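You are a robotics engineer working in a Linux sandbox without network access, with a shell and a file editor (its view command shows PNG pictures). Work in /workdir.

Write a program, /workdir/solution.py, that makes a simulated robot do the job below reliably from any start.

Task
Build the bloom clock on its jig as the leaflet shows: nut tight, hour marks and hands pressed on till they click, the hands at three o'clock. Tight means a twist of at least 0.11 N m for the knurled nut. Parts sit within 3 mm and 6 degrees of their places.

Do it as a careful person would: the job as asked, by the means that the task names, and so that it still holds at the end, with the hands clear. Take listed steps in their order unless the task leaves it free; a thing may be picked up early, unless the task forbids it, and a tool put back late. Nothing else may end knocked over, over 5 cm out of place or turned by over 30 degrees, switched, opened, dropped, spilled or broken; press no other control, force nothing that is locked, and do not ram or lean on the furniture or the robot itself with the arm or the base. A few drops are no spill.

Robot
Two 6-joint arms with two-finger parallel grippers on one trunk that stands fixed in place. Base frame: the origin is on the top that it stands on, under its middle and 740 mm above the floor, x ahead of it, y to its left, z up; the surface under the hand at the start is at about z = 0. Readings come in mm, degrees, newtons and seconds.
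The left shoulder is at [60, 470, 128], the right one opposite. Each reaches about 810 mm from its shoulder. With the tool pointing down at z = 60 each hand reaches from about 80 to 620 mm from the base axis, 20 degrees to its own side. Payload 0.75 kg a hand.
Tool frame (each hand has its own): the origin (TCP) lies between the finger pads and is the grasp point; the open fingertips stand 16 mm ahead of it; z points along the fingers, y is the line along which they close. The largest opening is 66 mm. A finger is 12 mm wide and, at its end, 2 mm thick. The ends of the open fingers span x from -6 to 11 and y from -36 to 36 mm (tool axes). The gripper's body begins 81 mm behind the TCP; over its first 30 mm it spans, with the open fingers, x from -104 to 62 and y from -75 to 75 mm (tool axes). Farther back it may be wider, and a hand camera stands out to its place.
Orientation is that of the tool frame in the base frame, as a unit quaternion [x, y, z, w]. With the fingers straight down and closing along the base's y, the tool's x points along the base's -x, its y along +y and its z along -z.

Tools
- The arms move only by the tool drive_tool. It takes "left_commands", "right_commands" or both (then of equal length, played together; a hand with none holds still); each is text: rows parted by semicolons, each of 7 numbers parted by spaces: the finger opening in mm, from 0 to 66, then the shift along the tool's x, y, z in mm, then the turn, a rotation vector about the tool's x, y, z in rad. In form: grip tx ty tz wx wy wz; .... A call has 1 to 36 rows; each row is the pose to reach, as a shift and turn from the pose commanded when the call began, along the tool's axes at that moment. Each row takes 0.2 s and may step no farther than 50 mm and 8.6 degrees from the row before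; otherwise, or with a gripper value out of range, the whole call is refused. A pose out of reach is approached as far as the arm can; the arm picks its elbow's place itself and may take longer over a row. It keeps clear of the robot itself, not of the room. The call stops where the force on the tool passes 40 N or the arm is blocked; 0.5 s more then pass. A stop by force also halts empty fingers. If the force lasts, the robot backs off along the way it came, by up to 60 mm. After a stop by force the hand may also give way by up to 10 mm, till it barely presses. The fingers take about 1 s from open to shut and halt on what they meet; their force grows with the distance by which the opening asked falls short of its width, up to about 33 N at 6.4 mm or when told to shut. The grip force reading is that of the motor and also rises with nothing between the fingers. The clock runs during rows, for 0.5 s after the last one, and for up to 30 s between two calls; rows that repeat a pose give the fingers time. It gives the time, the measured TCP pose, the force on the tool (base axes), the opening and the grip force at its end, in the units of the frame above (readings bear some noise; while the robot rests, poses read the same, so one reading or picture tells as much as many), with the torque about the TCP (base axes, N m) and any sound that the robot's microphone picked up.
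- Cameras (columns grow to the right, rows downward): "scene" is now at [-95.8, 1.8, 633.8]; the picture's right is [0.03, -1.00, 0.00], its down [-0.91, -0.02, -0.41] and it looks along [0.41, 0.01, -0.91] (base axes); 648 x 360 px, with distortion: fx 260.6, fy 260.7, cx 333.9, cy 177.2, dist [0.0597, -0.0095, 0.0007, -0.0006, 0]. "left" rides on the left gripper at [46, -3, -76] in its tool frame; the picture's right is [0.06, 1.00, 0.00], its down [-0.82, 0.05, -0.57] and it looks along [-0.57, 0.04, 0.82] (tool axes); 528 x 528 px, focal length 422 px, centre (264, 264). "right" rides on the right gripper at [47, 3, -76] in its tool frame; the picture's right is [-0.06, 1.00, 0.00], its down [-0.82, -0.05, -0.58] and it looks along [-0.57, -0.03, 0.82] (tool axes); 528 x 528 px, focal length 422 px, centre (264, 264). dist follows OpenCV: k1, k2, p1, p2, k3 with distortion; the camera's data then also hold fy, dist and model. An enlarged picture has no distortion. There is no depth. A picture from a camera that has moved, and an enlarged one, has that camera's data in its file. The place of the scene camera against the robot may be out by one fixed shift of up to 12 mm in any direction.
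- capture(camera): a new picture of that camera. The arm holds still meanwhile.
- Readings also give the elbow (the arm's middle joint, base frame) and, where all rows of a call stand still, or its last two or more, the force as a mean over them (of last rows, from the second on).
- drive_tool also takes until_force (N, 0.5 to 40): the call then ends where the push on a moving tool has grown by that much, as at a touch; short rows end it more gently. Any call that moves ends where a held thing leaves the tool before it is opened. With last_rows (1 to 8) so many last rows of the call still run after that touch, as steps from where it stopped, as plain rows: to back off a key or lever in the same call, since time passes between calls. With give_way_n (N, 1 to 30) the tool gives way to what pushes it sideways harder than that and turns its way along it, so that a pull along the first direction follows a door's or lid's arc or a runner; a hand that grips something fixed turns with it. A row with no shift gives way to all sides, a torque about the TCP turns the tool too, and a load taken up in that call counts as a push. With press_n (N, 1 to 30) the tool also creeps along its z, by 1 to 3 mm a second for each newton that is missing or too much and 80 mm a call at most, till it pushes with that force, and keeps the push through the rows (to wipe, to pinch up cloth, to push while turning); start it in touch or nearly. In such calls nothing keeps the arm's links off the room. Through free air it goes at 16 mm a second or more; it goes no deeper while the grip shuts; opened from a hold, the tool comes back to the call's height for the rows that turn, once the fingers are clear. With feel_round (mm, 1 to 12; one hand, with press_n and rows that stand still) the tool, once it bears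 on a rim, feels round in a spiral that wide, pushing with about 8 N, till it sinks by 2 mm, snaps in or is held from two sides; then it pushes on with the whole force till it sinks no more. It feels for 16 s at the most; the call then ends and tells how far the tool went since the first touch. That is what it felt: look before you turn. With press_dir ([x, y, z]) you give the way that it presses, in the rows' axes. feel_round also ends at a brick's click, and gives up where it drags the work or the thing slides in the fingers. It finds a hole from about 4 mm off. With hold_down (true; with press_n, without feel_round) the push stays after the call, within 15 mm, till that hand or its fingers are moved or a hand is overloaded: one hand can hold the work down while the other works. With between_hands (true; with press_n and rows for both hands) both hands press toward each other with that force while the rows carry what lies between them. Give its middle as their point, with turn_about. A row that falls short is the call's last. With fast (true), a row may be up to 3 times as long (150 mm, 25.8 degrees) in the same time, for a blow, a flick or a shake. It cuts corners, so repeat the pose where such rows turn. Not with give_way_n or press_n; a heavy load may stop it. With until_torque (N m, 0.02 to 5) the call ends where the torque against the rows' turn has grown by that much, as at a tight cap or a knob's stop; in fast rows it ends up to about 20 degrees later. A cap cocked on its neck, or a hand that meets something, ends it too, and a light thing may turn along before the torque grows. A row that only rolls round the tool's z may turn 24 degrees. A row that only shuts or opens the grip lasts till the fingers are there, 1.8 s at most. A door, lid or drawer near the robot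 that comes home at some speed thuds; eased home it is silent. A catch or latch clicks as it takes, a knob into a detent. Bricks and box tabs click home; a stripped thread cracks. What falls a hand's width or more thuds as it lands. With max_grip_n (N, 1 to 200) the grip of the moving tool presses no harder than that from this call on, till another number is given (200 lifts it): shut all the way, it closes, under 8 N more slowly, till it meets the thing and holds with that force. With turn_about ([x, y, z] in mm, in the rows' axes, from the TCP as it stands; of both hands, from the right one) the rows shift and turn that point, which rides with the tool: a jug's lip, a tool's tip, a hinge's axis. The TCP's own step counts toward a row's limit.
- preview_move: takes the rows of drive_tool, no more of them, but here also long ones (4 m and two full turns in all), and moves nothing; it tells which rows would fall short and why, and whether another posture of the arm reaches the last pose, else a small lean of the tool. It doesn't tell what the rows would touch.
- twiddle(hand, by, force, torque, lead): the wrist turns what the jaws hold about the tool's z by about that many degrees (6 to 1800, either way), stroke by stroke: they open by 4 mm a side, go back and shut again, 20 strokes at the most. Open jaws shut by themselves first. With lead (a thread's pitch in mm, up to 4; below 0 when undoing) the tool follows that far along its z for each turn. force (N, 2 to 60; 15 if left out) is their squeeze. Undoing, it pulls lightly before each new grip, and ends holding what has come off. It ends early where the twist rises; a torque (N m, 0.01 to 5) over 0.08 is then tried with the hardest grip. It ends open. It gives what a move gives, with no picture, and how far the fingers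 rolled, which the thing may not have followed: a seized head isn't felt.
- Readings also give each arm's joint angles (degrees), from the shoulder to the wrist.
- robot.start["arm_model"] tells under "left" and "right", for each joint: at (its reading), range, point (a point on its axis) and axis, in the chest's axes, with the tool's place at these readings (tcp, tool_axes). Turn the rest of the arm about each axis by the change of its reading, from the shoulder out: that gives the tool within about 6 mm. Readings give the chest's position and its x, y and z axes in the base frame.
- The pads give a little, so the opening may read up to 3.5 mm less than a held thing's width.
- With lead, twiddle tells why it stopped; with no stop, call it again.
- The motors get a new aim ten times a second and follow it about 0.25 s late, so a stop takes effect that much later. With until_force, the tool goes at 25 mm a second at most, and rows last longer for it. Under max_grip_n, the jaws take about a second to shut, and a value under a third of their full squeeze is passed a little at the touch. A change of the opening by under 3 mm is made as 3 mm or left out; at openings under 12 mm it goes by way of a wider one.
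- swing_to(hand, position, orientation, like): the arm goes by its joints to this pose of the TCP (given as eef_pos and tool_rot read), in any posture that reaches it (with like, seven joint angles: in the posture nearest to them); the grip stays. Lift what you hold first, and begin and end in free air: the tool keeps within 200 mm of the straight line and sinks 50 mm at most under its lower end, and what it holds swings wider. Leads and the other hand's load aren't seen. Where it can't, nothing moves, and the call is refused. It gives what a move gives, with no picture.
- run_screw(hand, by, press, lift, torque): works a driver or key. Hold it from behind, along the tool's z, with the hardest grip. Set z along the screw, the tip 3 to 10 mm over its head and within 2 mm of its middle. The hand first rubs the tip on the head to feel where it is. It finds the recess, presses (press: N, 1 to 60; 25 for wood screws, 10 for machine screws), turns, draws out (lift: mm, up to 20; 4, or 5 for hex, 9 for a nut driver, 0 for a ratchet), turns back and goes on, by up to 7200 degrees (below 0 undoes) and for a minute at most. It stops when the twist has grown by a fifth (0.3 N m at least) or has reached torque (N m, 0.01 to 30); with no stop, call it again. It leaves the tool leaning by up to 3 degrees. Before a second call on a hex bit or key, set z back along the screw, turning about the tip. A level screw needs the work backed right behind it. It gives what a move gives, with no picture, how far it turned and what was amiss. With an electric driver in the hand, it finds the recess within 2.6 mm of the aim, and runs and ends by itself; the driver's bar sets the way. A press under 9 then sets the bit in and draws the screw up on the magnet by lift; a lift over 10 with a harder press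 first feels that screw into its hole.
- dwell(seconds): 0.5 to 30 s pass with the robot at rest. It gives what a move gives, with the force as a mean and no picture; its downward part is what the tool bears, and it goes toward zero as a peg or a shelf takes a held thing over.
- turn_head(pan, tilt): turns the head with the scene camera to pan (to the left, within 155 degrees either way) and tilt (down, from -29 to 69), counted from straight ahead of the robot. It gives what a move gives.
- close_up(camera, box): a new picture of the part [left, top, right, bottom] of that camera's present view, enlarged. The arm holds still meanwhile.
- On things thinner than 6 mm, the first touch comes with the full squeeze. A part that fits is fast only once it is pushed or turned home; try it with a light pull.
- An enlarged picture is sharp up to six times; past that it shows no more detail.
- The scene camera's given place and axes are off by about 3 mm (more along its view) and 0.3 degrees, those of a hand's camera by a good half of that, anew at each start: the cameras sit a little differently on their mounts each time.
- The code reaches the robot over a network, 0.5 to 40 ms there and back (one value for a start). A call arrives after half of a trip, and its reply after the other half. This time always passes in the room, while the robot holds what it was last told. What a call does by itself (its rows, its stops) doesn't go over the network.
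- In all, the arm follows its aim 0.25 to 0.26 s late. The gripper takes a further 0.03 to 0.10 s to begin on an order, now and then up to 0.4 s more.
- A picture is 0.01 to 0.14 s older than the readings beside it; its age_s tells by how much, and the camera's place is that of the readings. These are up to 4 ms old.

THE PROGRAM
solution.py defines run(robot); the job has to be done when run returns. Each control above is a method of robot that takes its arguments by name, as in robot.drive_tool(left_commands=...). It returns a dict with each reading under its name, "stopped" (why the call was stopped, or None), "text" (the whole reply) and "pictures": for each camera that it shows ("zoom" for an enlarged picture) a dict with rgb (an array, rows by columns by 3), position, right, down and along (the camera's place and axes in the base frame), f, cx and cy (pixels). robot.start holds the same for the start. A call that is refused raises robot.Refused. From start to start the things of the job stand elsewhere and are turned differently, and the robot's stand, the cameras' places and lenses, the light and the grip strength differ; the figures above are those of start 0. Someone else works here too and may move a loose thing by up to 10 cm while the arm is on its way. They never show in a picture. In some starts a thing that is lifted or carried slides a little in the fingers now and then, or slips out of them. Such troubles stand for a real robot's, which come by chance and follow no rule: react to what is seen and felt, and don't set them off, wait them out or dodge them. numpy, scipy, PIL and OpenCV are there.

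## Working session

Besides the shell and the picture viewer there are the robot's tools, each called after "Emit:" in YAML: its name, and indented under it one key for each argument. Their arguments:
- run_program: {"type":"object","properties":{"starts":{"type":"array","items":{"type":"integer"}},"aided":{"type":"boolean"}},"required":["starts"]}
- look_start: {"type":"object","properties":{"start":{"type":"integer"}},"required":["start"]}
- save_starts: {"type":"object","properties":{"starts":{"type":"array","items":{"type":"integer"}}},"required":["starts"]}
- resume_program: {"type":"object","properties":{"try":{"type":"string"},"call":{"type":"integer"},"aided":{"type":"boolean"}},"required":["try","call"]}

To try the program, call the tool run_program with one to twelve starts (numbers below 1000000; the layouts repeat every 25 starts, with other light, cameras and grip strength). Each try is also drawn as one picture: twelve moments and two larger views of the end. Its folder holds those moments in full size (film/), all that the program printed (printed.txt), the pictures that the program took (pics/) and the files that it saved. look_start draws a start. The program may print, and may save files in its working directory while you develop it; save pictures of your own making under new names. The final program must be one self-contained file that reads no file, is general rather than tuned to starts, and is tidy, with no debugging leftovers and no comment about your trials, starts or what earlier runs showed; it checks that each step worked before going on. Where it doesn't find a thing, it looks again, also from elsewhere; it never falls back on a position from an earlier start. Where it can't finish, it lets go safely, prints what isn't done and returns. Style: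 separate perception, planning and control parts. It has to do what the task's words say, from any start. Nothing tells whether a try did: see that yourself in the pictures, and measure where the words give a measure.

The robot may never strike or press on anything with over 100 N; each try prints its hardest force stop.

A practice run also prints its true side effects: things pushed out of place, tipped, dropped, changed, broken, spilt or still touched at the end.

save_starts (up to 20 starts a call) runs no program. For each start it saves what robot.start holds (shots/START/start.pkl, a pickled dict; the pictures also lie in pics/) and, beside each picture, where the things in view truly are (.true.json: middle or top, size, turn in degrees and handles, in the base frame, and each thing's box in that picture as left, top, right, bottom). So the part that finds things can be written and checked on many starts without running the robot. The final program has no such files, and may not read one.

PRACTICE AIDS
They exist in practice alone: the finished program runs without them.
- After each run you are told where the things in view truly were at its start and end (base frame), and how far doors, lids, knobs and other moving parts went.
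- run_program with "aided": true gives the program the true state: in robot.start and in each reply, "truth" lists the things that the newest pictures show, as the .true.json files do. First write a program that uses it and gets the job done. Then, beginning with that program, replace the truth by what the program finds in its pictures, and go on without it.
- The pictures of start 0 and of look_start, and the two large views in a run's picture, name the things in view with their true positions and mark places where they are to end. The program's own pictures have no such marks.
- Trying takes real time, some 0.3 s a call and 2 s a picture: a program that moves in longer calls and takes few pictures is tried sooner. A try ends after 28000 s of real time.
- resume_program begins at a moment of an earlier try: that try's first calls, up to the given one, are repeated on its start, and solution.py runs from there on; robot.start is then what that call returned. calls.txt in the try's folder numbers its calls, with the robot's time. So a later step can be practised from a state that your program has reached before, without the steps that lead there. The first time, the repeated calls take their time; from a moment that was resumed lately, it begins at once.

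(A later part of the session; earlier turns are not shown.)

```bash
cd /workdir && cat src/a_head.py src/b_dims.py src/c_geometry.py src/m_arm.py
```

```text
"""Builds the bloom clock on its jig.

Lengths are in mm, angles in degrees, forces in N. Poses are 4 x 4 matrices in the base frame.
The parts of this file: dimensions, geometry, perception, calibration, planning, control, the job.
"""
from collections import namedtuple
from contextlib import suppress
from functools import lru_cache, partial
from itertools import product

import cv2
import numpy as np
from scipy.optimize import least_squares
from scipy.spatial.transform import Rotation

# ======================================================================================
# Dimensions of the robot and of the kit
# ======================================================================================

SHOULDER = {"left": np.array([60.0, 470.0, 128.0]), "right": np.array([60.0, -470.0, 128.0])}
JOINT_SENSE = {"left": np.array([-1, 1, 1, -1, 1, -1]), "right": np.ones(6)}
UPPER_ARM = np.array([59.55, 0.0, 300.0])
FOREARM = 300.0
WRIST_TO_TCP = 200.0
# The ranges in which the joints are used; the elbow and the wrist always stay bent.
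JOINT_LOW = np.array([-120, -90, 38, -110, 20, -172])
JOINT_HIGH = np.array([150, 66, 168, 110, 120, 172])
# The back of the right elbow has to stay on this side of the wall.
ELBOW_LEAST_Y = -542.0
WIDE_OPEN = 66.0
CAMERA_PLACE = {"left": np.array([46.44, -2.77, -76.1]), "right": np.array([46.44, 2.77, -76.1])}
FINGERTIP_Z = 16.0
FINGERTIPS, FINGER_CORNER = np.array([3.45, 0.0, FINGERTIP_Z]), np.array([-1.4, 0.0, FINGERTIP_Z])
# Sections of a finger: height over its end, least and most x, inner and outer y beyond half the opening.
FINGER = np.array([[0, -1.6, 8.5, -0.2, 1.2], [70, -28, 27, 7, 30], [92, -20, 20, 7, 30]])
# The rest of a hand as boxes in its tool frame: rail, camera, bracket, wrist.
HAND_BOXES = [((-42, -78, -105), (30, 78, -74)), ((20, -14, -102), (62, 14, -74)),
              ((-106, -31, -148), (-30, 31, -92)), ((-45, -33, -235), (35, 33, -100))]
LINK_RADIUS = 40.0

# The part of the table on which the kit may lie.
BENCH_LOW, BENCH_HIGH = np.array([-10.0, -660.0]), np.array([680.0, 350.0])
LEAFLET_HALF_WIDTH, LEAFLET_HEIGHT, LEAFLET_LEAN = 215.0, 270.0, 33.0
BOARD_HALF, BOARD_TOP = (57.0, 92.5), 12.0
BOARD_POST = np.array([0.0, -74.5, 0.0])

# The jig's frame lies on the table under its middle, with x toward twelve o'clock.
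JIG_RADIUS, JIG_TOP = 95.0, 12.0
JIG_SCREWS = np.array([[0, 62.1, 13.0], [0, -62.1, 13.0]])
POST_CIRCLE, POST_RADIUS, POST_TOP = 84.0, 5.0, 58.8
# The jig is screwed to the bench. In its frame: the wall, and the next work place with the corner of its leaflet.
WALL_Y, NEIGHBOUR_Y, NEIGHBOUR_LEAFLET = -541.0, 400.0, np.array([165.0, 455.0, 0.0])
NEST_OUTER, NEST_INNER, NEST_GAP, NEST_FLOOR, NEST_TOP = 33.9, 28.75, 14.2, 40.0, 48.5

FACE_RADIUS = 90.0
FACE_THICKNESS = 6.0
FACE_REST_RADIUS, FACE_REST_TOP = 48.0, 45.0
# The face's frame lies in its painted side, with x toward twelve o'clock.
HOUR_HOLES = np.array([[74 * np.cos(hour * np.pi / 6), -74 * np.sin(hour * np.pi / 6), 0] for hour in range(12)])
RING_RADII = {"large mark": (4.4, 6.0), "small mark": (2.9, 4.5)}
HOUR_SIZE = ["small mark" if hour % 3 else "large mark" for hour in range(12)]

# How pink the painting is near the rim, every half hour from twelve on, as on the leaflet.
PINKNESS = np.array([0, 0, 1, 1, 1, 1, 1, 8, 3, 3, 7, 9, 7, 0, 1, 0, 2, 4, 6, 3, 0, 1, 0, 0])

# A part's frame lies in the middle of its foot, with z up its axis; a clock hand points along x.
Part = namedtuple("Part", "kind frame")
# The round pieces of each part, as (radius, height) of their edges from the foot up.
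PIECES = {
    "small mark": [[(1.7, 0), (2.7, 1), (2.7, 5)], [(6.5, 5), (6.5, 12.8), (5.3, 14)]],
    "large mark": [[(3.2, 0), (4.2, 1), (4.2, 5)], [(9.5, 5), (9.5, 12.8), (8.3, 14)]],
    "washer": [[(12.7, 0), (13, 0.3), (13, 2.7), (12.7, 3)]],
    "nut": [[(11, 0), (11, 8.5), (10.5, 9)]],
    "hour hand": [[(6.97, 0), (6.97, 7.55), (6.53, 8)]],
    "minute hand": [[(6.97, 0), (6.97, 7.55), (6.53, 8)]],
    "movement": [[(4, 16), (4, 32.7), (3, 34.7)], [(2.5, 34.7), (2.5, 42.6), (1.9, 43.3)], [(1.5, 43.3), (1.5, 49.3), (0.9, 50)]],
}
BORE = {"washer": 4.45, "nut": 4.33, "hour hand": 2.69, "minute hand": 1.67}
BLADE_LENGTH = {"hour hand": 47.0, "minute hand": 66.0}
BLADE_HALF_WIDTH = {"hour hand": 5.45, "minute hand": 4.0}
MARKS = ("small mark", "large mark")
ROUND = (*MARKS, "washer", "nut")
PRESSED = (*MARKS, *BLADE_LENGTH)
# Where a part is gripped: its width there, the height of that piece's middle, how far down the fingertips
# may reach, and the squeeze.
Grip = namedtuple("Grip", "width middle lowest squeeze")
GRIPS = {"small mark": Grip(13, 9.5, 6.8, 200), "large mark": Grip(19, 9.5, 6.8, 200), "washer": Grip(26, 1.5, 0.7, 6),
         "nut": Grip(22, 4.5, 2.2, 200), "hour hand": Grip(14, 4, 2.6, 200), "minute hand": Grip(14, 4, 2.6, 200),
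         "movement": Grip(8, 25, 20, 200)}
CASE_HALF, CASE_TOP = 28.0, 16.0
MARK_PIN = 5.0
# The heights over its seat at which a part meets something that it has to slip into or onto, and how true it must be there.
GATES = {"small mark": [(5.0, 0.35)], "large mark": [(5.0, 0.35)], "movement": [(8.5, 0.35)], "washer": [(34.0, 1.0), (18.7, 0.4)],
         "nut": [(25.0, 1.0), (9.7, 0.4)], "hour hand": [(15.0, 0.6), (8.3, 0.3)], "minute hand": [(7.0, 0.3)]}
# How high over its seat a part comes to rest before it is pressed or screwed on.
LOOSE_HEIGHT = {"small mark": 1.0, "large mark": 1.0, "movement": 0.0, "washer": 0.0, "nut": 6.1, "hour hand": 1.0, "minute hand": 1.0}
# The heights of the seats over the movement's foot.
SEAT_HEIGHT = {"washer": 16.0, "nut": 25.0, "hour hand": 35.0, "minute hand": 43.3}
FACE_HEIGHT = NEST_FLOOR + 25.0
NUT_TWIST, THREAD_PITCH = 0.22, 1.0
WASHER_REST = 21.0



# ======================================================================================
# Geometry and arm kinematics
# ======================================================================================

UP = np.array([0.0, 0.0, 1.0])
TOOL_DOWN = np.diag([-1.0, 1.0, -1.0])


class Trouble(Exception):
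    """A step did not work out."""


class Stopped(Trouble):
    """An arm was stopped on its way."""


def rot_x(degrees):
    c, s = np.cos(np.radians(degrees)), np.sin(np.radians(degrees))
    return np.array([[1, 0, 0], [0, c, -s], [0, s, c]])


def rot_y(degrees):
    c, s = np.cos(np.radians(degrees)), np.sin(np.radians(degrees))
    return np.array([[c, 0, s], [0, 1, 0], [-s, 0, c]])


def rot_z(degrees):
    c, s = np.cos(np.radians(degrees)), np.sin(np.radians(degrees))
    return np.array([[c, -s, 0], [s, c, 0], [0, 0, 1]])


def pose(position=(0, 0, 0), rotation=None):
    matrix = np.eye(4)
    matrix[:3, 3] = position
    if rotation is not None:
        matrix[:3, :3] = rotation
    return matrix


def inverse(frame):
    return pose(-frame[:3, 3] @ frame[:3, :3], frame[:3, :3].T)


def apply(frame, points):
    return np.asarray(points, float) @ frame[:3, :3].T + frame[:3, 3]


def shifted(frame, shift):
    return pose(frame[:3, 3] + shift, frame[:3, :3])


def nudge(vector):
    """The pose given by three shifts and a rotation vector in degrees."""
    return pose(vector[:3], cv2.Rodrigues(np.radians(np.asarray(vector[3:], float)))[0])


def turn_vector(rotation):
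    return np.degrees(Rotation.from_matrix(rotation).as_rotvec())


def unit(vector):
    return vector / np.maximum(np.linalg.norm(vector, axis=-1, keepdims=True), 1e-9)


def wrap(degrees, period=360.0):
    return (degrees + period / 2) % period - period / 2


def heading(vector):
    return np.degrees(np.arctan2(vector[1], vector[0]))


def angle_between(a, b):
    return np.degrees(np.arccos(np.clip(unit(np.asarray(a, float)) @ unit(np.asarray(b, float)), -1, 1)))


def swing_onto(a, b):
    """The least rotation that takes direction a to direction b."""
    return nudge(np.r_[0, 0, 0, unit(np.cross(a, b)) * angle_between(a, b)])[:3, :3]


def flat_distance(a, b):
    return float(np.hypot(a[0] - b[0], a[1] - b[1]))


def circle(radius, height=0.0, count=48):
    angles = np.arange(count) * 2 * np.pi / count
    return np.c_[radius * np.cos(angles), radius * np.sin(angles), np.full(count, height)]


def box_corners(low, high):
    return np.array(list(product(*zip(low, high))), float)


def middle_of(part):
    return apply(part.frame, GRIPS[part.kind].middle * UP)


def tilt_of(frame):
    return angle_between(frame[:3, 2], UP)


def levelled(part):
    """A round part's frame, turned about its axis so that its y is level; other parts stay as they are."""
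    if part.kind not in ROUND:
        return part
    return Part(part.kind, pose(part.frame[:3, 3], rot_z(heading(part.frame[:3, 2])) @ rot_y(tilt_of(part.frame))))


def family(kind):
    return kind.split()[-1]


def same_part(one, other):
    return family(one.kind) == family(other.kind) and flat_distance(middle_of(one), middle_of(other)) < 8


def backed(tool, distance):
    return tool @ pose([0, 0, -distance])


def blend(start, end, share):
    """The pose that lies this share of the straight way from start to end."""
    turn = turn_vector(start[:3, :3].T @ end[:3, :3])
    return shifted(start @ nudge(np.r_[0, 0, 0, turn * share]), (end[:3, 3] - start[:3, 3]) * share)


def arm_chain(base, joints):
    """Elbow, wrist and tool pose for six joint angles; an arm's base is the fixed frame at its shoulder."""
    waist = base[:3, :3] @ rot_z(joints[0])
    elbow = base[:3, 3] + waist @ rot_y(joints[1]) @ UPPER_ARM
    forearm = waist @ rot_y(joints[1] + joints[2])
    wrist = elbow + FOREARM * forearm[:, 2]
    tool = forearm @ rot_z(joints[3]) @ rot_y(joints[4]) @ rot_z(joints[5])
    return elbow, wrist, pose(wrist + WRIST_TO_TCP * tool[:, 2], tool)


def tool_pose(base, joints):
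    return arm_chain(base, joints)[2]


def joints_for(base, tool):
    """The joint angles, elbow up and wrist bent down, that reach a tool pose; None if it is too far away."""
    tool = inverse(base) @ tool
    wrist = tool[:3, 3] - WRIST_TO_TCP * tool[:3, 2]
    upper, span = np.linalg.norm(UPPER_ARM), np.linalg.norm(wrist)
    if not abs(upper - FOREARM) < span < upper + FOREARM:
        return None
    crank = np.degrees(np.arctan2(UPPER_ARM[0], UPPER_ARM[2]))
    at_shoulder = np.degrees(np.arccos((upper ** 2 + span ** 2 - FOREARM ** 2) / (2 * upper * span)))
    at_elbow = np.degrees(np.arccos((upper ** 2 + FOREARM ** 2 - span ** 2) / (2 * upper * FOREARM)))
    arm = [heading(wrist), angle_between(wrist, UP) - at_shoulder - crank, 180 - at_elbow + crank]
    hand = (rot_z(arm[0]) @ rot_y(arm[1] + arm[2])).T @ tool[:3, :3]
    return np.array(arm + [heading(hand[:, 2]), angle_between(hand[:, 2], UP), heading([-hand[2, 0], hand[2, 1]])])


def joint_axes(base, joints):
    """A point on each joint's axis, and each axis."""
    elbow, wrist, tool = arm_chain(base, joints)
    waist = base[:3, :3] @ rot_z(joints[0])
    forearm = waist @ rot_y(joints[1] + joints[2]) @ rot_z(joints[3])
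    points = np.array([base[:3, 3], base[:3, 3], elbow, wrist, wrist, wrist])
    return points, np.array([waist[:, 2], waist[:, 1], waist[:, 1], forearm[:, 2], forearm[:, 1], tool[:3, 2]])


def joint_torques(base, joints, point, force):
    """What a force at a point of the hand does to each joint, in N m."""
    points, axes = joint_axes(base, joints)
    return (np.cross(point - points, force) * axes).sum(1) / 1000


def levers(base, joints):
    """How far, in metres, the weight of the forearm and hand lies from each joint, as that joint feels it."""
    elbow, wrist, tool = arm_chain(base, joints)
    at_hand = joint_torques(base, joints, wrist + 100 * tool[:3, 2], -UP)
    return at_hand + joint_torques(base, joints, (elbow + wrist) / 2, -UP) * [0, 1, 1, 0, 0, 0]


def tool_turn(yaw, pitch=0.0):
    """Fingers down, the camera looking toward a heading; a pitch over 0 raises the camera's side."""
    return rot_z(yaw) @ TOOL_DOWN @ rot_y(pitch)


# ======================================================================================
# Control: one arm
# ======================================================================================

class Link:
    """Passes calls on to the robot, and counts the clicks that it hears."""

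    def __init__(self, robot):
        self.robot, self.start, self.clicks = robot, robot.start, 0

    def call(self, name, **arguments):
        try:
            reply = getattr(self.robot, name)(**arguments)
        except self.robot.Refused as refusal:
            raise Trouble(f"the robot refused a call: {refusal}") from None
        self.clicks += any("heard" in line and ("snap" in line or "click" in line) for line in reply["text"].splitlines())
        return reply


class Arm:
    """Drives one arm in true coordinates, allowing for its joints' offsets, sag, friction and softness."""

    STIFFNESS = np.array([2.9, 4.6, 6.0, 0.95, 2.15, 0.25])  # N m for each degree that a joint trails its aim
    SAG = np.array([0, 1.67, 0.81, 4.25, 1.17, 0])  # degrees for each metre of lever
    FRICTION = np.array([0.13, 0.41, 0.39, 0.15, 0.21, 0.14])  # degrees that a moving joint trails by
    LOAD_FRICTION = np.array([0, 0.84, 0, 0, 0, 0])  # and so many more for each metre of lever

    def __init__(self, link, side):
        self.link, self.side = link, side
        self.stated_base = self.base = pose(SHOULDER[side])
        self.offsets = np.zeros(6)
        self.take(link.start)
        self.aim = self.read.copy()
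        self.grip = WIDE_OPEN
        self.sticking = np.zeros((2, 6))  # degrees by which each joint has turned out to stick beyond that, either way

    def take(self, reply):
        self.reply = reply
        self.stated = pose(reply[self.side + "_eef_pos"], Rotation.from_quat(reply[self.side + "_tool_rot"]).as_matrix())
        self.read = joints_for(self.stated_base, self.stated)
        self.opening = reply[self.side + "_opening"]

    @property
    def joints(self):
        return self.read + self.offsets

    @property
    def tool(self):
        return tool_pose(self.base, self.joints)

    def aim_for(self, joints, sense=0):
        """The aim that holds true joint angles, or that just brings each joint there in a sense (-1, 0 or 1)."""
        lever = levers(self.base, joints)
        return joints - self.offsets - self.SAG * lever + sense * (self.FRICTION + self.LOAD_FRICTION * np.abs(lever))

    def bias_for(self, joints, point, force):
        """What has to be added to the aim, in a posture, for a point of the tool frame to push with a force."""
        return joint_torques(self.base, joints, apply(tool_pose(self.base, joints), point), force) / self.STIFFNESS

    def rates(self, point):
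        """How a point that rides with the hand moves for a degree of each joint, one row for each."""
        points, axes = joint_axes(self.base, self.joints)
        return np.radians(np.cross(axes, point - points))

    def rows(self, aims):
        back, rows = inverse(tool_pose(self.stated_base, self.aim)), []
        for aim in aims:
            step = back @ tool_pose(self.stated_base, aim)
            rows.append(" ".join(f"{value:.6f}" for value in (self.grip, *step[:3, 3], *np.radians(turn_vector(step[:3, :3])))))
        return "; ".join(rows)

    def drive(self, aims, **options):
        drive_together({self: aims}, **options)

    def rest(self):
        """Makes the place where the arm is its aim, whatever it was told before."""
        self.aim = self.aim_for(self.joints)
        goal = tool_pose(self.stated_base, self.aim)
        self.take(self.link.call("swing_to", hand=self.side, position=goal[:3, 3].tolist(),
                                 orientation=Rotation.from_matrix(goal[:3, :3]).as_quat().tolist(),
                                 like=np.insert(self.aim * JOINT_SENSE[self.side], 2, 0).tolist()))

    def aims_through(self, postures, start=None):
        """Aims that bring the arm through postures, one for each row, and leave it at ease in the last."""
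        steps = np.diff([self.joints if start is None else start, *postures], axis=0)
        aims = [self.aim_for(joints, np.clip(step / 0.01, -1, 1)) for joints, step in zip(postures, steps)]
        return aims + aims[-1:] + [self.aim_for(postures[-1])]

    def follow(self, way, stride=42.0):
        """Goes by its joints through some postures, starting and stopping gently at each."""
        postures = []
        for start, end in zip([self.joints, *way], way):
            length, turn = leg_size(self.base, start, end)
            postures += [start + share * (end - start) for share in gentle_shares(max(length / stride, turn / 7.0))]
        self.drive(self.aims_through(postures))

    def slide(self, goal, stride=8.0):
        """Takes the tool straight to a pose."""
        self.drive(self.aims_through(plan_slide(self.base, self.tool, goal, stride)))

    def jog(self, change, point):
        """Turns some joints by a little and keeps the others still; learns from where a point of the tool frame gets to."""
        before, sense = apply(self.tool, point), np.sign(change)
        goal, turned = self.joints + change, np.flatnonzero(change)
        entries = (sense[turned] > 0).astype(int), turned
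        urge = np.zeros(6)
        urge[turned] = sense[turned] * self.sticking[entries]
        self.drive([self.aim_for(goal, sense) + urge] * 2 + [self.aim_for(goal) + urge / 2])
        rates = self.rates(before)[turned]
        lacking = change[turned] - np.linalg.lstsq(rates.T, apply(self.tool, point) - before, rcond=None)[0]
        self.sticking[entries] = np.clip(self.sticking[entries] + 0.6 * sense[turned] * lacking, -0.1, 0.35)

    def settle(self, point, target, within, way=None, slack=None):
        """Brings a point of the tool frame onto a line through a target, and, given a slack, that near along it.

        Unless another way is given, the line is that along which the shoulder alone moves the point.
        """
        for attempt in range(16):
            here = apply(self.tool, point)
            rates = self.rates(here)
            line = unit(rates[1] if way is None else way)
            miss = target - here
            along = miss @ line
            aside = miss - along * line
            ease = 1 + max(0, attempt - 5) / 10
            short = slack is not None and abs(along) > slack * ease
            if np.linalg.norm(aside) < within * ease and not short:
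                return True
            change = np.array([0, short * along / (rates[1] @ line), 0, 0, 0, 0])
            rates -= np.outer(rates @ line, line)
            self.jog(change + fewest_joints(rates, aside - change @ rates, 0.7 * within), point)
        return False

    def sink(self, depth, shake=0.0):
        """Lowers the hand by the shoulder alone, and shakes it by so many mm; it bears on what it meets with about 1 N for each mm left."""
        start, shoulder = self.joints, np.eye(6)[1]
        rates = self.rates(self.tool[:3, 3])
        turn = -depth / rates[1, 2]
        aims = [self.aim_for(start + share * turn * shoulder, np.sign(turn) * shoulder) for share in gentle_shares(abs(depth) / 3)]
        swing = self.FRICTION + shake / np.maximum(np.linalg.norm(rates, axis=1), 1.0)
        rounds = [aims[-1] + swing * [x, 0, 0, 0, y, 0] for x, y, _ in circle(1.0, 0.0, 6)] * (2 if shake else 0)
        self.drive(aims + rounds + aims[-1:])

    def bearing_down(self, depth):
        """The aim at which the hand follows by so many mm if what it bears on gives way."""
        shoulder = np.eye(6)[1]
        return self.aim_for(self.joints - depth / self.rates(self.tool[:3, 3])[1, 2] * shoulder, shoulder)

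    def relax(self):
        self.drive([self.aim_for(self.joints)])

    def push(self, point, force, depth):
        """Pushes down with a point of the tool frame, ever harder up to a force, and eases off."""
        base, bias = self.bearing_down(depth), self.bias_for(self.joints, point, -force * UP)
        self.drive([base + share * bias for share in (0.2, 0.4, 0.6, 0.8, 1, 1, 1, 0.5, 0)])
        trace("push", None, None, force=force, F=self.reply[self.side + "_wrist_force"], p=apply(self.tool, point))

    def roll_to(self, angle, **options):
        """Rolls the hand about its own axis, to an angle of the last joint."""
        count = int(abs(angle - self.aim[5]) / (12 if options else 22)) + 1
        self.drive([np.r_[self.aim[:5], value] for value in np.linspace(self.aim[5], angle, count + 1)[1:]], **options)

    def twist(self, torque):
        """Rolls on by small steps till the hand twists this hard; gives the hardest twist that it felt."""
        felt = 0.0
        for _ in range(40):
            self.drive([self.aim + max(torque - felt, 0.08) / self.STIFFNESS[5] * np.eye(6)[5]] * 3)
            felt = max(felt, -np.dot(self.reply[self.side + "_ft_torque"], self.tool[:3, 2]))
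            trace("twist", None, None, q=self.joints[5], tq=self.reply[self.side + "_ft_torque"])
            if felt >= torque:
                break
        return felt

    def set_grip(self, opening, squeeze=200):
        self.grip = opening
        self.drive([self.aim] * 2, max_grip_n=squeeze)


def short_steps(aims):
    """The same aims for each arm, with more between them wherever a row would be too long."""
    lines = {arm: np.array([arm.aim, *rows]) for arm, rows in aims.items()}
    sizes = []
    for arm, line in lines.items():
        tools = [tool_pose(arm.stated_base, aim) for aim in line]
        steps = [inverse(before) @ after for before, after in zip(tools, tools[1:])]
        turns = np.where(np.abs(np.diff(line[:, :5], axis=0)).max(1) < 1e-9, 23.0, 8.2)
        sizes.append([max(np.linalg.norm(step[:3, 3]) / 48, np.linalg.norm(turn_vector(step[:3, :3])) / most) for step, most in zip(steps, turns)])
    counts = np.max(sizes, 0).astype(int) + 1
    return {arm: [aim for before, after, count in zip(line, line[1:], counts) for aim in np.linspace(before, after, count + 1)[1:]]
            for arm, line in lines.items()}


def drive_together(aims, **options):
    """Sends joint aims, one for each row, to one arm or to both."""
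    aims = short_steps(aims)
    link, count = next((arm.link, len(rows)) for arm, rows in aims.items())
    for first in range(0, count, 36):
        parts = {arm: rows[first:first + 36] for arm, rows in aims.items()}
        reply = link.call("drive_tool", **{arm.side + "_commands": arm.rows(rows) for arm, rows in parts.items()}, **options)
        for arm, rows in parts.items():
            arm.take(reply)
            arm.aim = np.array(rows[-1])
        if reply["stopped"]:
            for arm in aims:
                arm.rest()
            raise Stopped(f"an arm was stopped: {reply['stopped']}")
```

```bash
cd /workdir && cat src/q_hand.py src/p_rig.py
```

```text
# ======================================================================================
# Control: taking and placing parts with one hand
# ======================================================================================

class Hand:
    """Picks parts up and sets them down, measuring them with its own camera on the way."""

    def __init__(self, rig, side):
        self.rig, self.side, self.arm, self.bench = rig, side, rig.arms[side], rig.bench
        self.held = None

    @property
    def part(self):
        """The held part in the base frame."""
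        return Part(self.held.kind, self.arm.tool @ self.held.frame)

    def hold(self, part):
        self.held = squared(Part(part.kind, inverse(self.arm.tool) @ part.frame))

    def height_over(self, seat):
        return self.part.frame[2, 3] - seat[2, 3]

    def travel(self, joints):
        self.rig.make_way(self.arm)
        self.rig.travel(self.arm, joints, self.held)

    def close_view(self, point, radius):
        view = self.rig.cameras.close(self.side, point, radius)
        if self.held is not None:
            view.covers += [apply(self.part.frame, body) for body in bodies_of(self.held.kind)]
        return view

    def view_of(self, part, spare):
        corners = apply(part.frame, np.concatenate(bodies_of(part.kind)))
        middle = (corners.min(0) + corners.max(0)) / 2
        return self.rig.cameras.close(self.side, middle, np.linalg.norm(corners - middle, axis=1).max() + spare)

    def look_at(self, point, distance, avoid=(), best_pitch=0):
        """Brings the camera to where it sees a point; tells whether there is such a place."""
        joints = plan_look(self.bench.solids(), self.arm.base, point, distance, 50, avoid, best_pitch)
        if joints is not None:
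            self.arm.grip = 50.0
            self.travel(joints)
        return joints is not None

    def examine(self, part):
        """How a loose part lies, as seen from near by; None if it is not made out."""
        sights = []
        while len(sights) < 2 and self.look_at(middle_of(part), 185, sights):
            sights.append(self.arm.tool[:3, :3] @ SIGHT)
            view = self.view_of(part, 12)
            found = measure_loose(view, part)
            trace("examine", view, found, part=part)
            if found is not None:
                return found
        return None

    def pick(self, part, grasp):
        """Takes a part that has been examined, and lifts it clear."""
        arm = self.arm
        arm.grip = grasp.opening
        self.travel(posture(arm.base, backed(part.frame @ grasp.tool, HOVER)))
        view = self.view_of(part, 6)
        seen = measure_part(view, [part], 4, 0.0 if abs(part.frame[2, 2]) > 0.97 else 2.0)
        trace("hover", view, seen, part=part, lean=angle_between(arm.tool[:3, 2], -UP), pitch=angle_between(grasp.tool[:3, 2], -UP))
        self.bench.replace(part, None)
        if seen is None:
            raise Trouble(f"the {part.kind} is no longer where it was")
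        tool = seen.frame @ grasp.tool
        arm.slide(backed(tool, 3))
        arm.settle(FINGERTIPS, apply(tool, FINGERTIPS), 0.45, tool[:3, 2], 0.7)
        self.hold(seen)
        arm.set_grip(0, GRIPS[part.kind].squeeze)
        trace("gripped", None, None, opening=arm.opening, off=apply(inverse(tool) @ arm.tool, FINGERTIPS) - FINGERTIPS)
        arm.slide(shifted(arm.tool, HOVER * UP))

    def measure_held(self):
        """Finds out how the part lies between the fingers."""
        part = self.part
        if not -4.5 < self.arm.opening - GRIPS[part.kind].width < 2:
            raise Trouble(f"the {part.kind} is not between the fingers")
        view = self.view_of(part, 8)
        seen = measure_in_fingers(view, part, self.arm.tool[:3, 1])
        trace("held", view, seen, part=part)
        if seen is None:
            raise Trouble(f"the {part.kind} has slipped")
        self.hold(seen)

    def seat_among(self, seats):
        """The best of some seats for the part as it is held, if it can be brought to any."""
        return plan_seating(self.bench.solids(), self.arm.base, self.held, seats, 0.8)[1]

    def hover(self, seats):
        """Carries the part to over the best of some seats, and tells which that is."""
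        seat = self.seat_among(seats)
        if seat is None:
            raise Trouble(f"the {self.held.kind} can't be brought to its place as it is held")
        self.travel(posture(self.arm.base, hover_over(seat @ inverse(self.held.frame), GATES[self.held.kind][0][0] + 14)))
        return seat

    def set_down(self, seats, measure=True):
        """Lays the part on the table."""
        seat = self.hover(seats)
        if measure:
            with suppress(Trouble):
                self.measure_held()
        self.arm.slide(shifted(seat @ inverse(self.held.frame), 4 * UP))
        self.arm.sink(self.height_over(seat))
        self.bench.loose.append(self.let_go())

    def lower(self, seat):
        """Threads the part into or onto what takes it, and lets it down as far as it goes without force."""
        arm, (kind, frame) = self.arm, self.held
        for height, within in GATES[kind]:
            arm.slide(shifted(seat @ inverse(frame), (height + 3) * UP))
            arm.settle(frame[:3, 3], seat[:3, 3] + height * UP, within)
        for shake in (0, 0.2, 0.4, 0.6, 0.9):
            arm.sink(self.height_over(seat) - LOOSE_HEIGHT[kind] + 1.5 + 2 * shake, shake)
            trace("sunk", None, None, off=self.part.frame[:3, 3] - seat[:3, 3])
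            if self.height_over(seat) < LOOSE_HEIGHT[kind] + 1.3:
                return
        if kind not in PRESSED or self.height_over(seat) > GATES[kind][-1][0] - 2:
            raise Trouble(f"the {kind} does not go into its place")

    def press(self, point, clicks, forces):
        """Presses down with a point of the tool frame, no harder than it takes to hear one more click than so many."""
        for force in forces:
            if self.rig.link.clicks == clicks:
                self.arm.push(point, force, 2.0)

    def tap(self, part, clicks):
        """Presses with the fingertips on the top of a part that is not held."""
        arm, top = self.arm, apply(part.frame, PIECES[part.kind][-1][-1][1] * UP)
        arm.grip = 7.0 if part.kind in BORE else 2.0
        tool = plan_tap(self.bench.solids(self.bench.fitted[-1:]), arm.base, top, arm.grip)
        self.travel(posture(arm.base, shifted(tool, HOVER * UP)))
        arm.slide(shifted(tool, 4 * UP))
        arm.settle(FINGER_CORNER, top, 0.5)
        arm.sink(apply(arm.tool, FINGER_CORNER)[2] - top[2] + 1)
        trace("tap", None, None, off=apply(arm.tool, FINGER_CORNER) - top, opening=arm.opening)
        self.press(FINGER_CORNER, clicks, (15, 22, 28))
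        arm.slide(shifted(arm.tool, HOVER * UP))

    def see_seated(self, part):
        """A part that should be in its seat, as it is seen from near by; None if it is not there."""
        for avoid in ((), [self.arm.tool[:3, :3] @ SIGHT]):
            if self.look_at(middle_of(part), 170, avoid):
                view = self.view_of(part, 8)
                seen = measure_part(view, ways_to_turn(part), 5, held=True)
                trace("seated", view, seen, part=part)
                if seen is not None and flat_distance(seen.frame[:3, 3], part.frame[:3, 3]) < 2.5:
                    return seen
        return None

    def let_go(self):
        """Opens the fingers and draws back; gives the part as it was left."""
        part, self.held = self.part, None
        self.arm.relax()
        self.arm.set_grip(min(max(self.arm.opening, GRIPS[part.kind].width) + RELEASE, WIDE_OPEN))
        self.arm.slide(backed(self.arm.tool, HOVER))
        return part

    def stand_over(self, point, height, roll=None):
        """Brings the fingertips, straight down, to this high over a point."""
        outward = tool_turn(heading(point - self.arm.base[:3, 3]))
        joints = posture(self.arm.base, pose(point + (height + FINGERTIP_Z) * UP, outward))
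        self.travel(joints if joints is None or roll is None else np.r_[joints[:5], roll])

    def grip_nut(self, nut):
        """Takes hold of the nut on its thread, with the wrist wound back; gives the nut as it is seen."""
        arm = self.arm
        arm.roll_to(-150)
        view = self.view_of(nut, 6)
        seen = measure_part(view, [nut], 4, 1.0, held=True)
        trace("nut", view, seen, part=nut)
        if seen is None:
            raise Trouble("the nut is not to be seen on its thread")
        tips = seen.frame[:3, 3] + 3.5 * UP
        if np.linalg.norm(apply(arm.tool, FINGERTIP_Z * UP) - tips) > 5:
            arm.slide(pose(tips + (FINGERTIP_Z + 2) * UP, arm.tool[:3, :3]))
        arm.settle(FINGERTIP_Z * UP, tips, 0.5, UP, 0.8)
        arm.set_grip(0)
        return seen

    def turn_nut(self, nut, seat):
        """Gives the nut one stroke, and the final twist if it comes down on the face; gives it and whether it is tight."""
        arm, tight = self.arm, False
        nut = self.grip_nut(nut)
        begun = arm.joints[5]
        arm.drive([arm.bearing_down(1.5)])
        try:
            arm.roll_to(150, until_torque=0.07)
        except Stopped:
            height = nut.frame[2, 3] - seat[2, 3] - (arm.joints[5] - begun) / 360 * THREAD_PITCH
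            trace("met", None, None, h=height)
            if height < 1.2:
                arm.drive([arm.bearing_down(1.0)])
                tight = arm.twist(NUT_TWIST) > 0.85 * NUT_TWIST
            else:
                arm.roll_to(max(arm.aim[5] - 120, -165))
        nut = Part("nut", shifted(nut.frame, (begun - arm.joints[5]) / 360 * THREAD_PITCH * UP))
        arm.relax()
        arm.set_grip(GRIPS["nut"].width + RELEASE)
        return nut, tight

    def recover(self):
        """Gets clear after a mishap, and finds out whether anything is still between the fingers."""
        arm = self.arm
        if self.held is None and arm.grip == 0:
            arm.set_grip(min(arm.opening + RELEASE + 3, WIDE_OPEN))
        if arm.tool[2, 3] < 150:
            arm.follow([raised(arm.base, arm.joints, arm.tool[2, 3] + 45)], 10)
        if self.held is not None and arm.opening < 2:
            self.held = None
            arm.set_grip(30)


# ======================================================================================
# Control: arms and cameras together
# ======================================================================================

class Rig:
    """The robot with what it knows of itself and of the bench."""

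    def __init__(self, robot):
        self.link = Link(robot)
        self.arms = {side: Arm(self.link, side) for side in SHOULDER}
        self.calibration = Calibration({side: arm.stated[:3, :3].T @ stated_frame(robot.start["pictures"][side])[:3, :3]
                                        for side, arm in self.arms.items()})
        self.cameras = Cameras(self.link, self.arms, self.calibration)
        self.bench = Bench()

    def travel(self, arm, goal, held=None, keep=25.0):
        """Takes an arm to a posture, round all that is known to stand on the bench."""
        if goal is None:
            raise Trouble("a pose is out of reach")
        way = plan_way(self.bench.solids(), arm.base, arm.joints, goal, max(arm.opening, arm.grip), held, keep)
        if way:
            arm.follow(way)

    def park(self, arm):
        if np.abs(arm.joints - park_posture(arm.base)).max() > 8:
            self.travel(arm, park_posture(arm.base))

    def make_way(self, arm=None):
        """Parks each arm but this one."""
        for other in self.arms.values():
            if other is not arm:
                self.park(other)

    def set_up(self):
        """Finds out where the fixed things stand and how the arms and cameras truly sit."""
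        self.calibration.forget()
        self.adopt_calibration()
        for arm in self.arms.values():
            arm.rest()
            self.park(arm)
            self.sight_fingertips(arm)
        self.link.call("turn_head", pan=-17, tilt=56)
        self.calibrate_scene()
        if self.bench.face_rest is None:
            self.bench.face_rest = pose(self.bench.face[:3, 3] * [1, 1, 0])
        self.survey_fixtures()
        for arm in self.arms.values():
            self.calibrate(arm, 8)
        if flat_distance(self.locate_face()[1][:3, 3], self.bench.face[:3, 3]) > 2:
            raise Trouble("the face has been moved")
        self.survey_fixtures()

    def survey_fixtures(self):
        view, bench = self.cameras.survey(), self.bench
        bench.leaflet, bench.jig = find_leaflet(view), find_jig(view)
        if bench.leaflet is None or bench.jig is None:
            raise Trouble("the jig or the leaflet is not to be seen")
        bench.board = find_board(view, bench.jig)
        bench.loose = find_parts(view, bench)

    def survey(self):
        """Looks over the bench anew; parts that were seen closely, or that are hidden now, are kept in mind."""
        self.make_way()
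        view, bench = self.cameras.survey(), self.bench
        board = find_board(view, bench.jig)
        bench.board = bench.board if board is None else board
        bench.loose = merged(bench, find_parts(view, bench), view.eye)
        trace("survey", None, None, n=[sum(part.kind == kind for part in bench.loose) for kind in PIECES], board=board if board is None else [*board[:2, 3], heading(board[:3, 0])])

    def adopt_calibration(self):
        for side, arm in self.arms.items():
            arm.base, arm.offsets = self.calibration.bases[side], self.calibration.offsets[side]

    def calibrate_scene(self, levels=(FACE_THICKNESS, FACE_REST_TOP + FACE_THICKNESS)):
        """Shows the face to the scene camera; its painted side lies at one of these heights."""
        view, face = self.locate_face()
        self.calibration.add_face(face, min(levels, key=lambda level: abs(level - face[2, 3])))
        self.add_sighting("scene", view.stated, inverse(view.frame) @ face)

    def add_sighting(self, camera, stated, seen):
        self.calibration.add_sighting(camera, stated, seen)
        self.calibration.solve()
        self.adopt_calibration()
        self.bench.face = self.calibration.faces[-1]

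    def locate_face(self):
        """A picture of the scene camera, and the face's pose in it."""
        for height in (FACE_REST_TOP + FACE_THICKNESS, FACE_THICKNESS):
            middle = spot_face(self.cameras.whole("scene"), [280, 0, height], 300)
            if middle is not None:
                view, guess = self.cameras.close("scene", middle, 115), pose(middle)
                variants = face_variants(view, guess, np.arange(-45, 45, 1.5), scales=(0.97, 1, 1.03))
                face = fit_face(view, search_face(view, guess, 20, variants))
                face = face if face is None else face_upright(view, face)
                if face is not None:
                    return view, face
        raise Trouble("the face is not to be seen")

    def sight_fingertips(self, arm):
        views = [self.cameras.close(arm.side, apply(arm.tool, FINGERTIPS + [0, side * arm.opening / 2, 0]), 16) for side in (-1, 1)]
        for view in views:
            view.covers = []
        tool, share, _ = fit_outline(views, partial(finger_outline, arm.opening), arm.tool, (3, 3, 3, 0, 0, 0), (4, 2.5, 1.2, 0.6, 0.3))
        if share > 0.7:
            self.calibration.add_fingertips(arm.side, apply(inverse(views[0].frame) @ tool, FINGERTIPS))

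    def calibrate(self, arm, count):
        """Shows the face to a hand's camera from several postures, keeping well clear while little is known."""
        known = sum(sighting.camera == arm.side for sighting in self.calibration.sightings)
        for joints in plan_face_looks(self.bench.solids(), arm.base, self.bench.face, count, 65 if known < 3 else 35):
            with suppress(Trouble):
                self.travel(arm, joints, keep=50 if known < 3 else 30)
                known += self.sight_face(arm, known < 2)
        self.park(arm)
        if known < 4:
            raise Trouble(f"the {arm.side} hand's camera does not make out the face")

    def sight_face(self, arm, rough):
        guess = self.bench.face
        view = self.cameras.close(arm.side, guess[:3, 3], 150 if rough else 110)
        middle = spot_face(view, guess[:3, 3], 100)
        if middle is None:
            return False
        turn = swing_onto(guess[:3, 3] - view.eye, middle - view.eye)
        guess = pose(view.eye + turn @ (guess[:3, 3] - view.eye), turn @ guess[:3, :3])
        variants = face_variants(view, guess, np.arange(-9, 9.1, 1.5), (-6, -3, 0, 3, 6), np.arange(0.88, 1.13, 0.03))
        face = fit_face(view, search_face(view, guess, 15, variants))
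        if face is not None:
            self.add_sighting(arm.side, arm.read, inverse(view.frame) @ face)
        return face is not None
```

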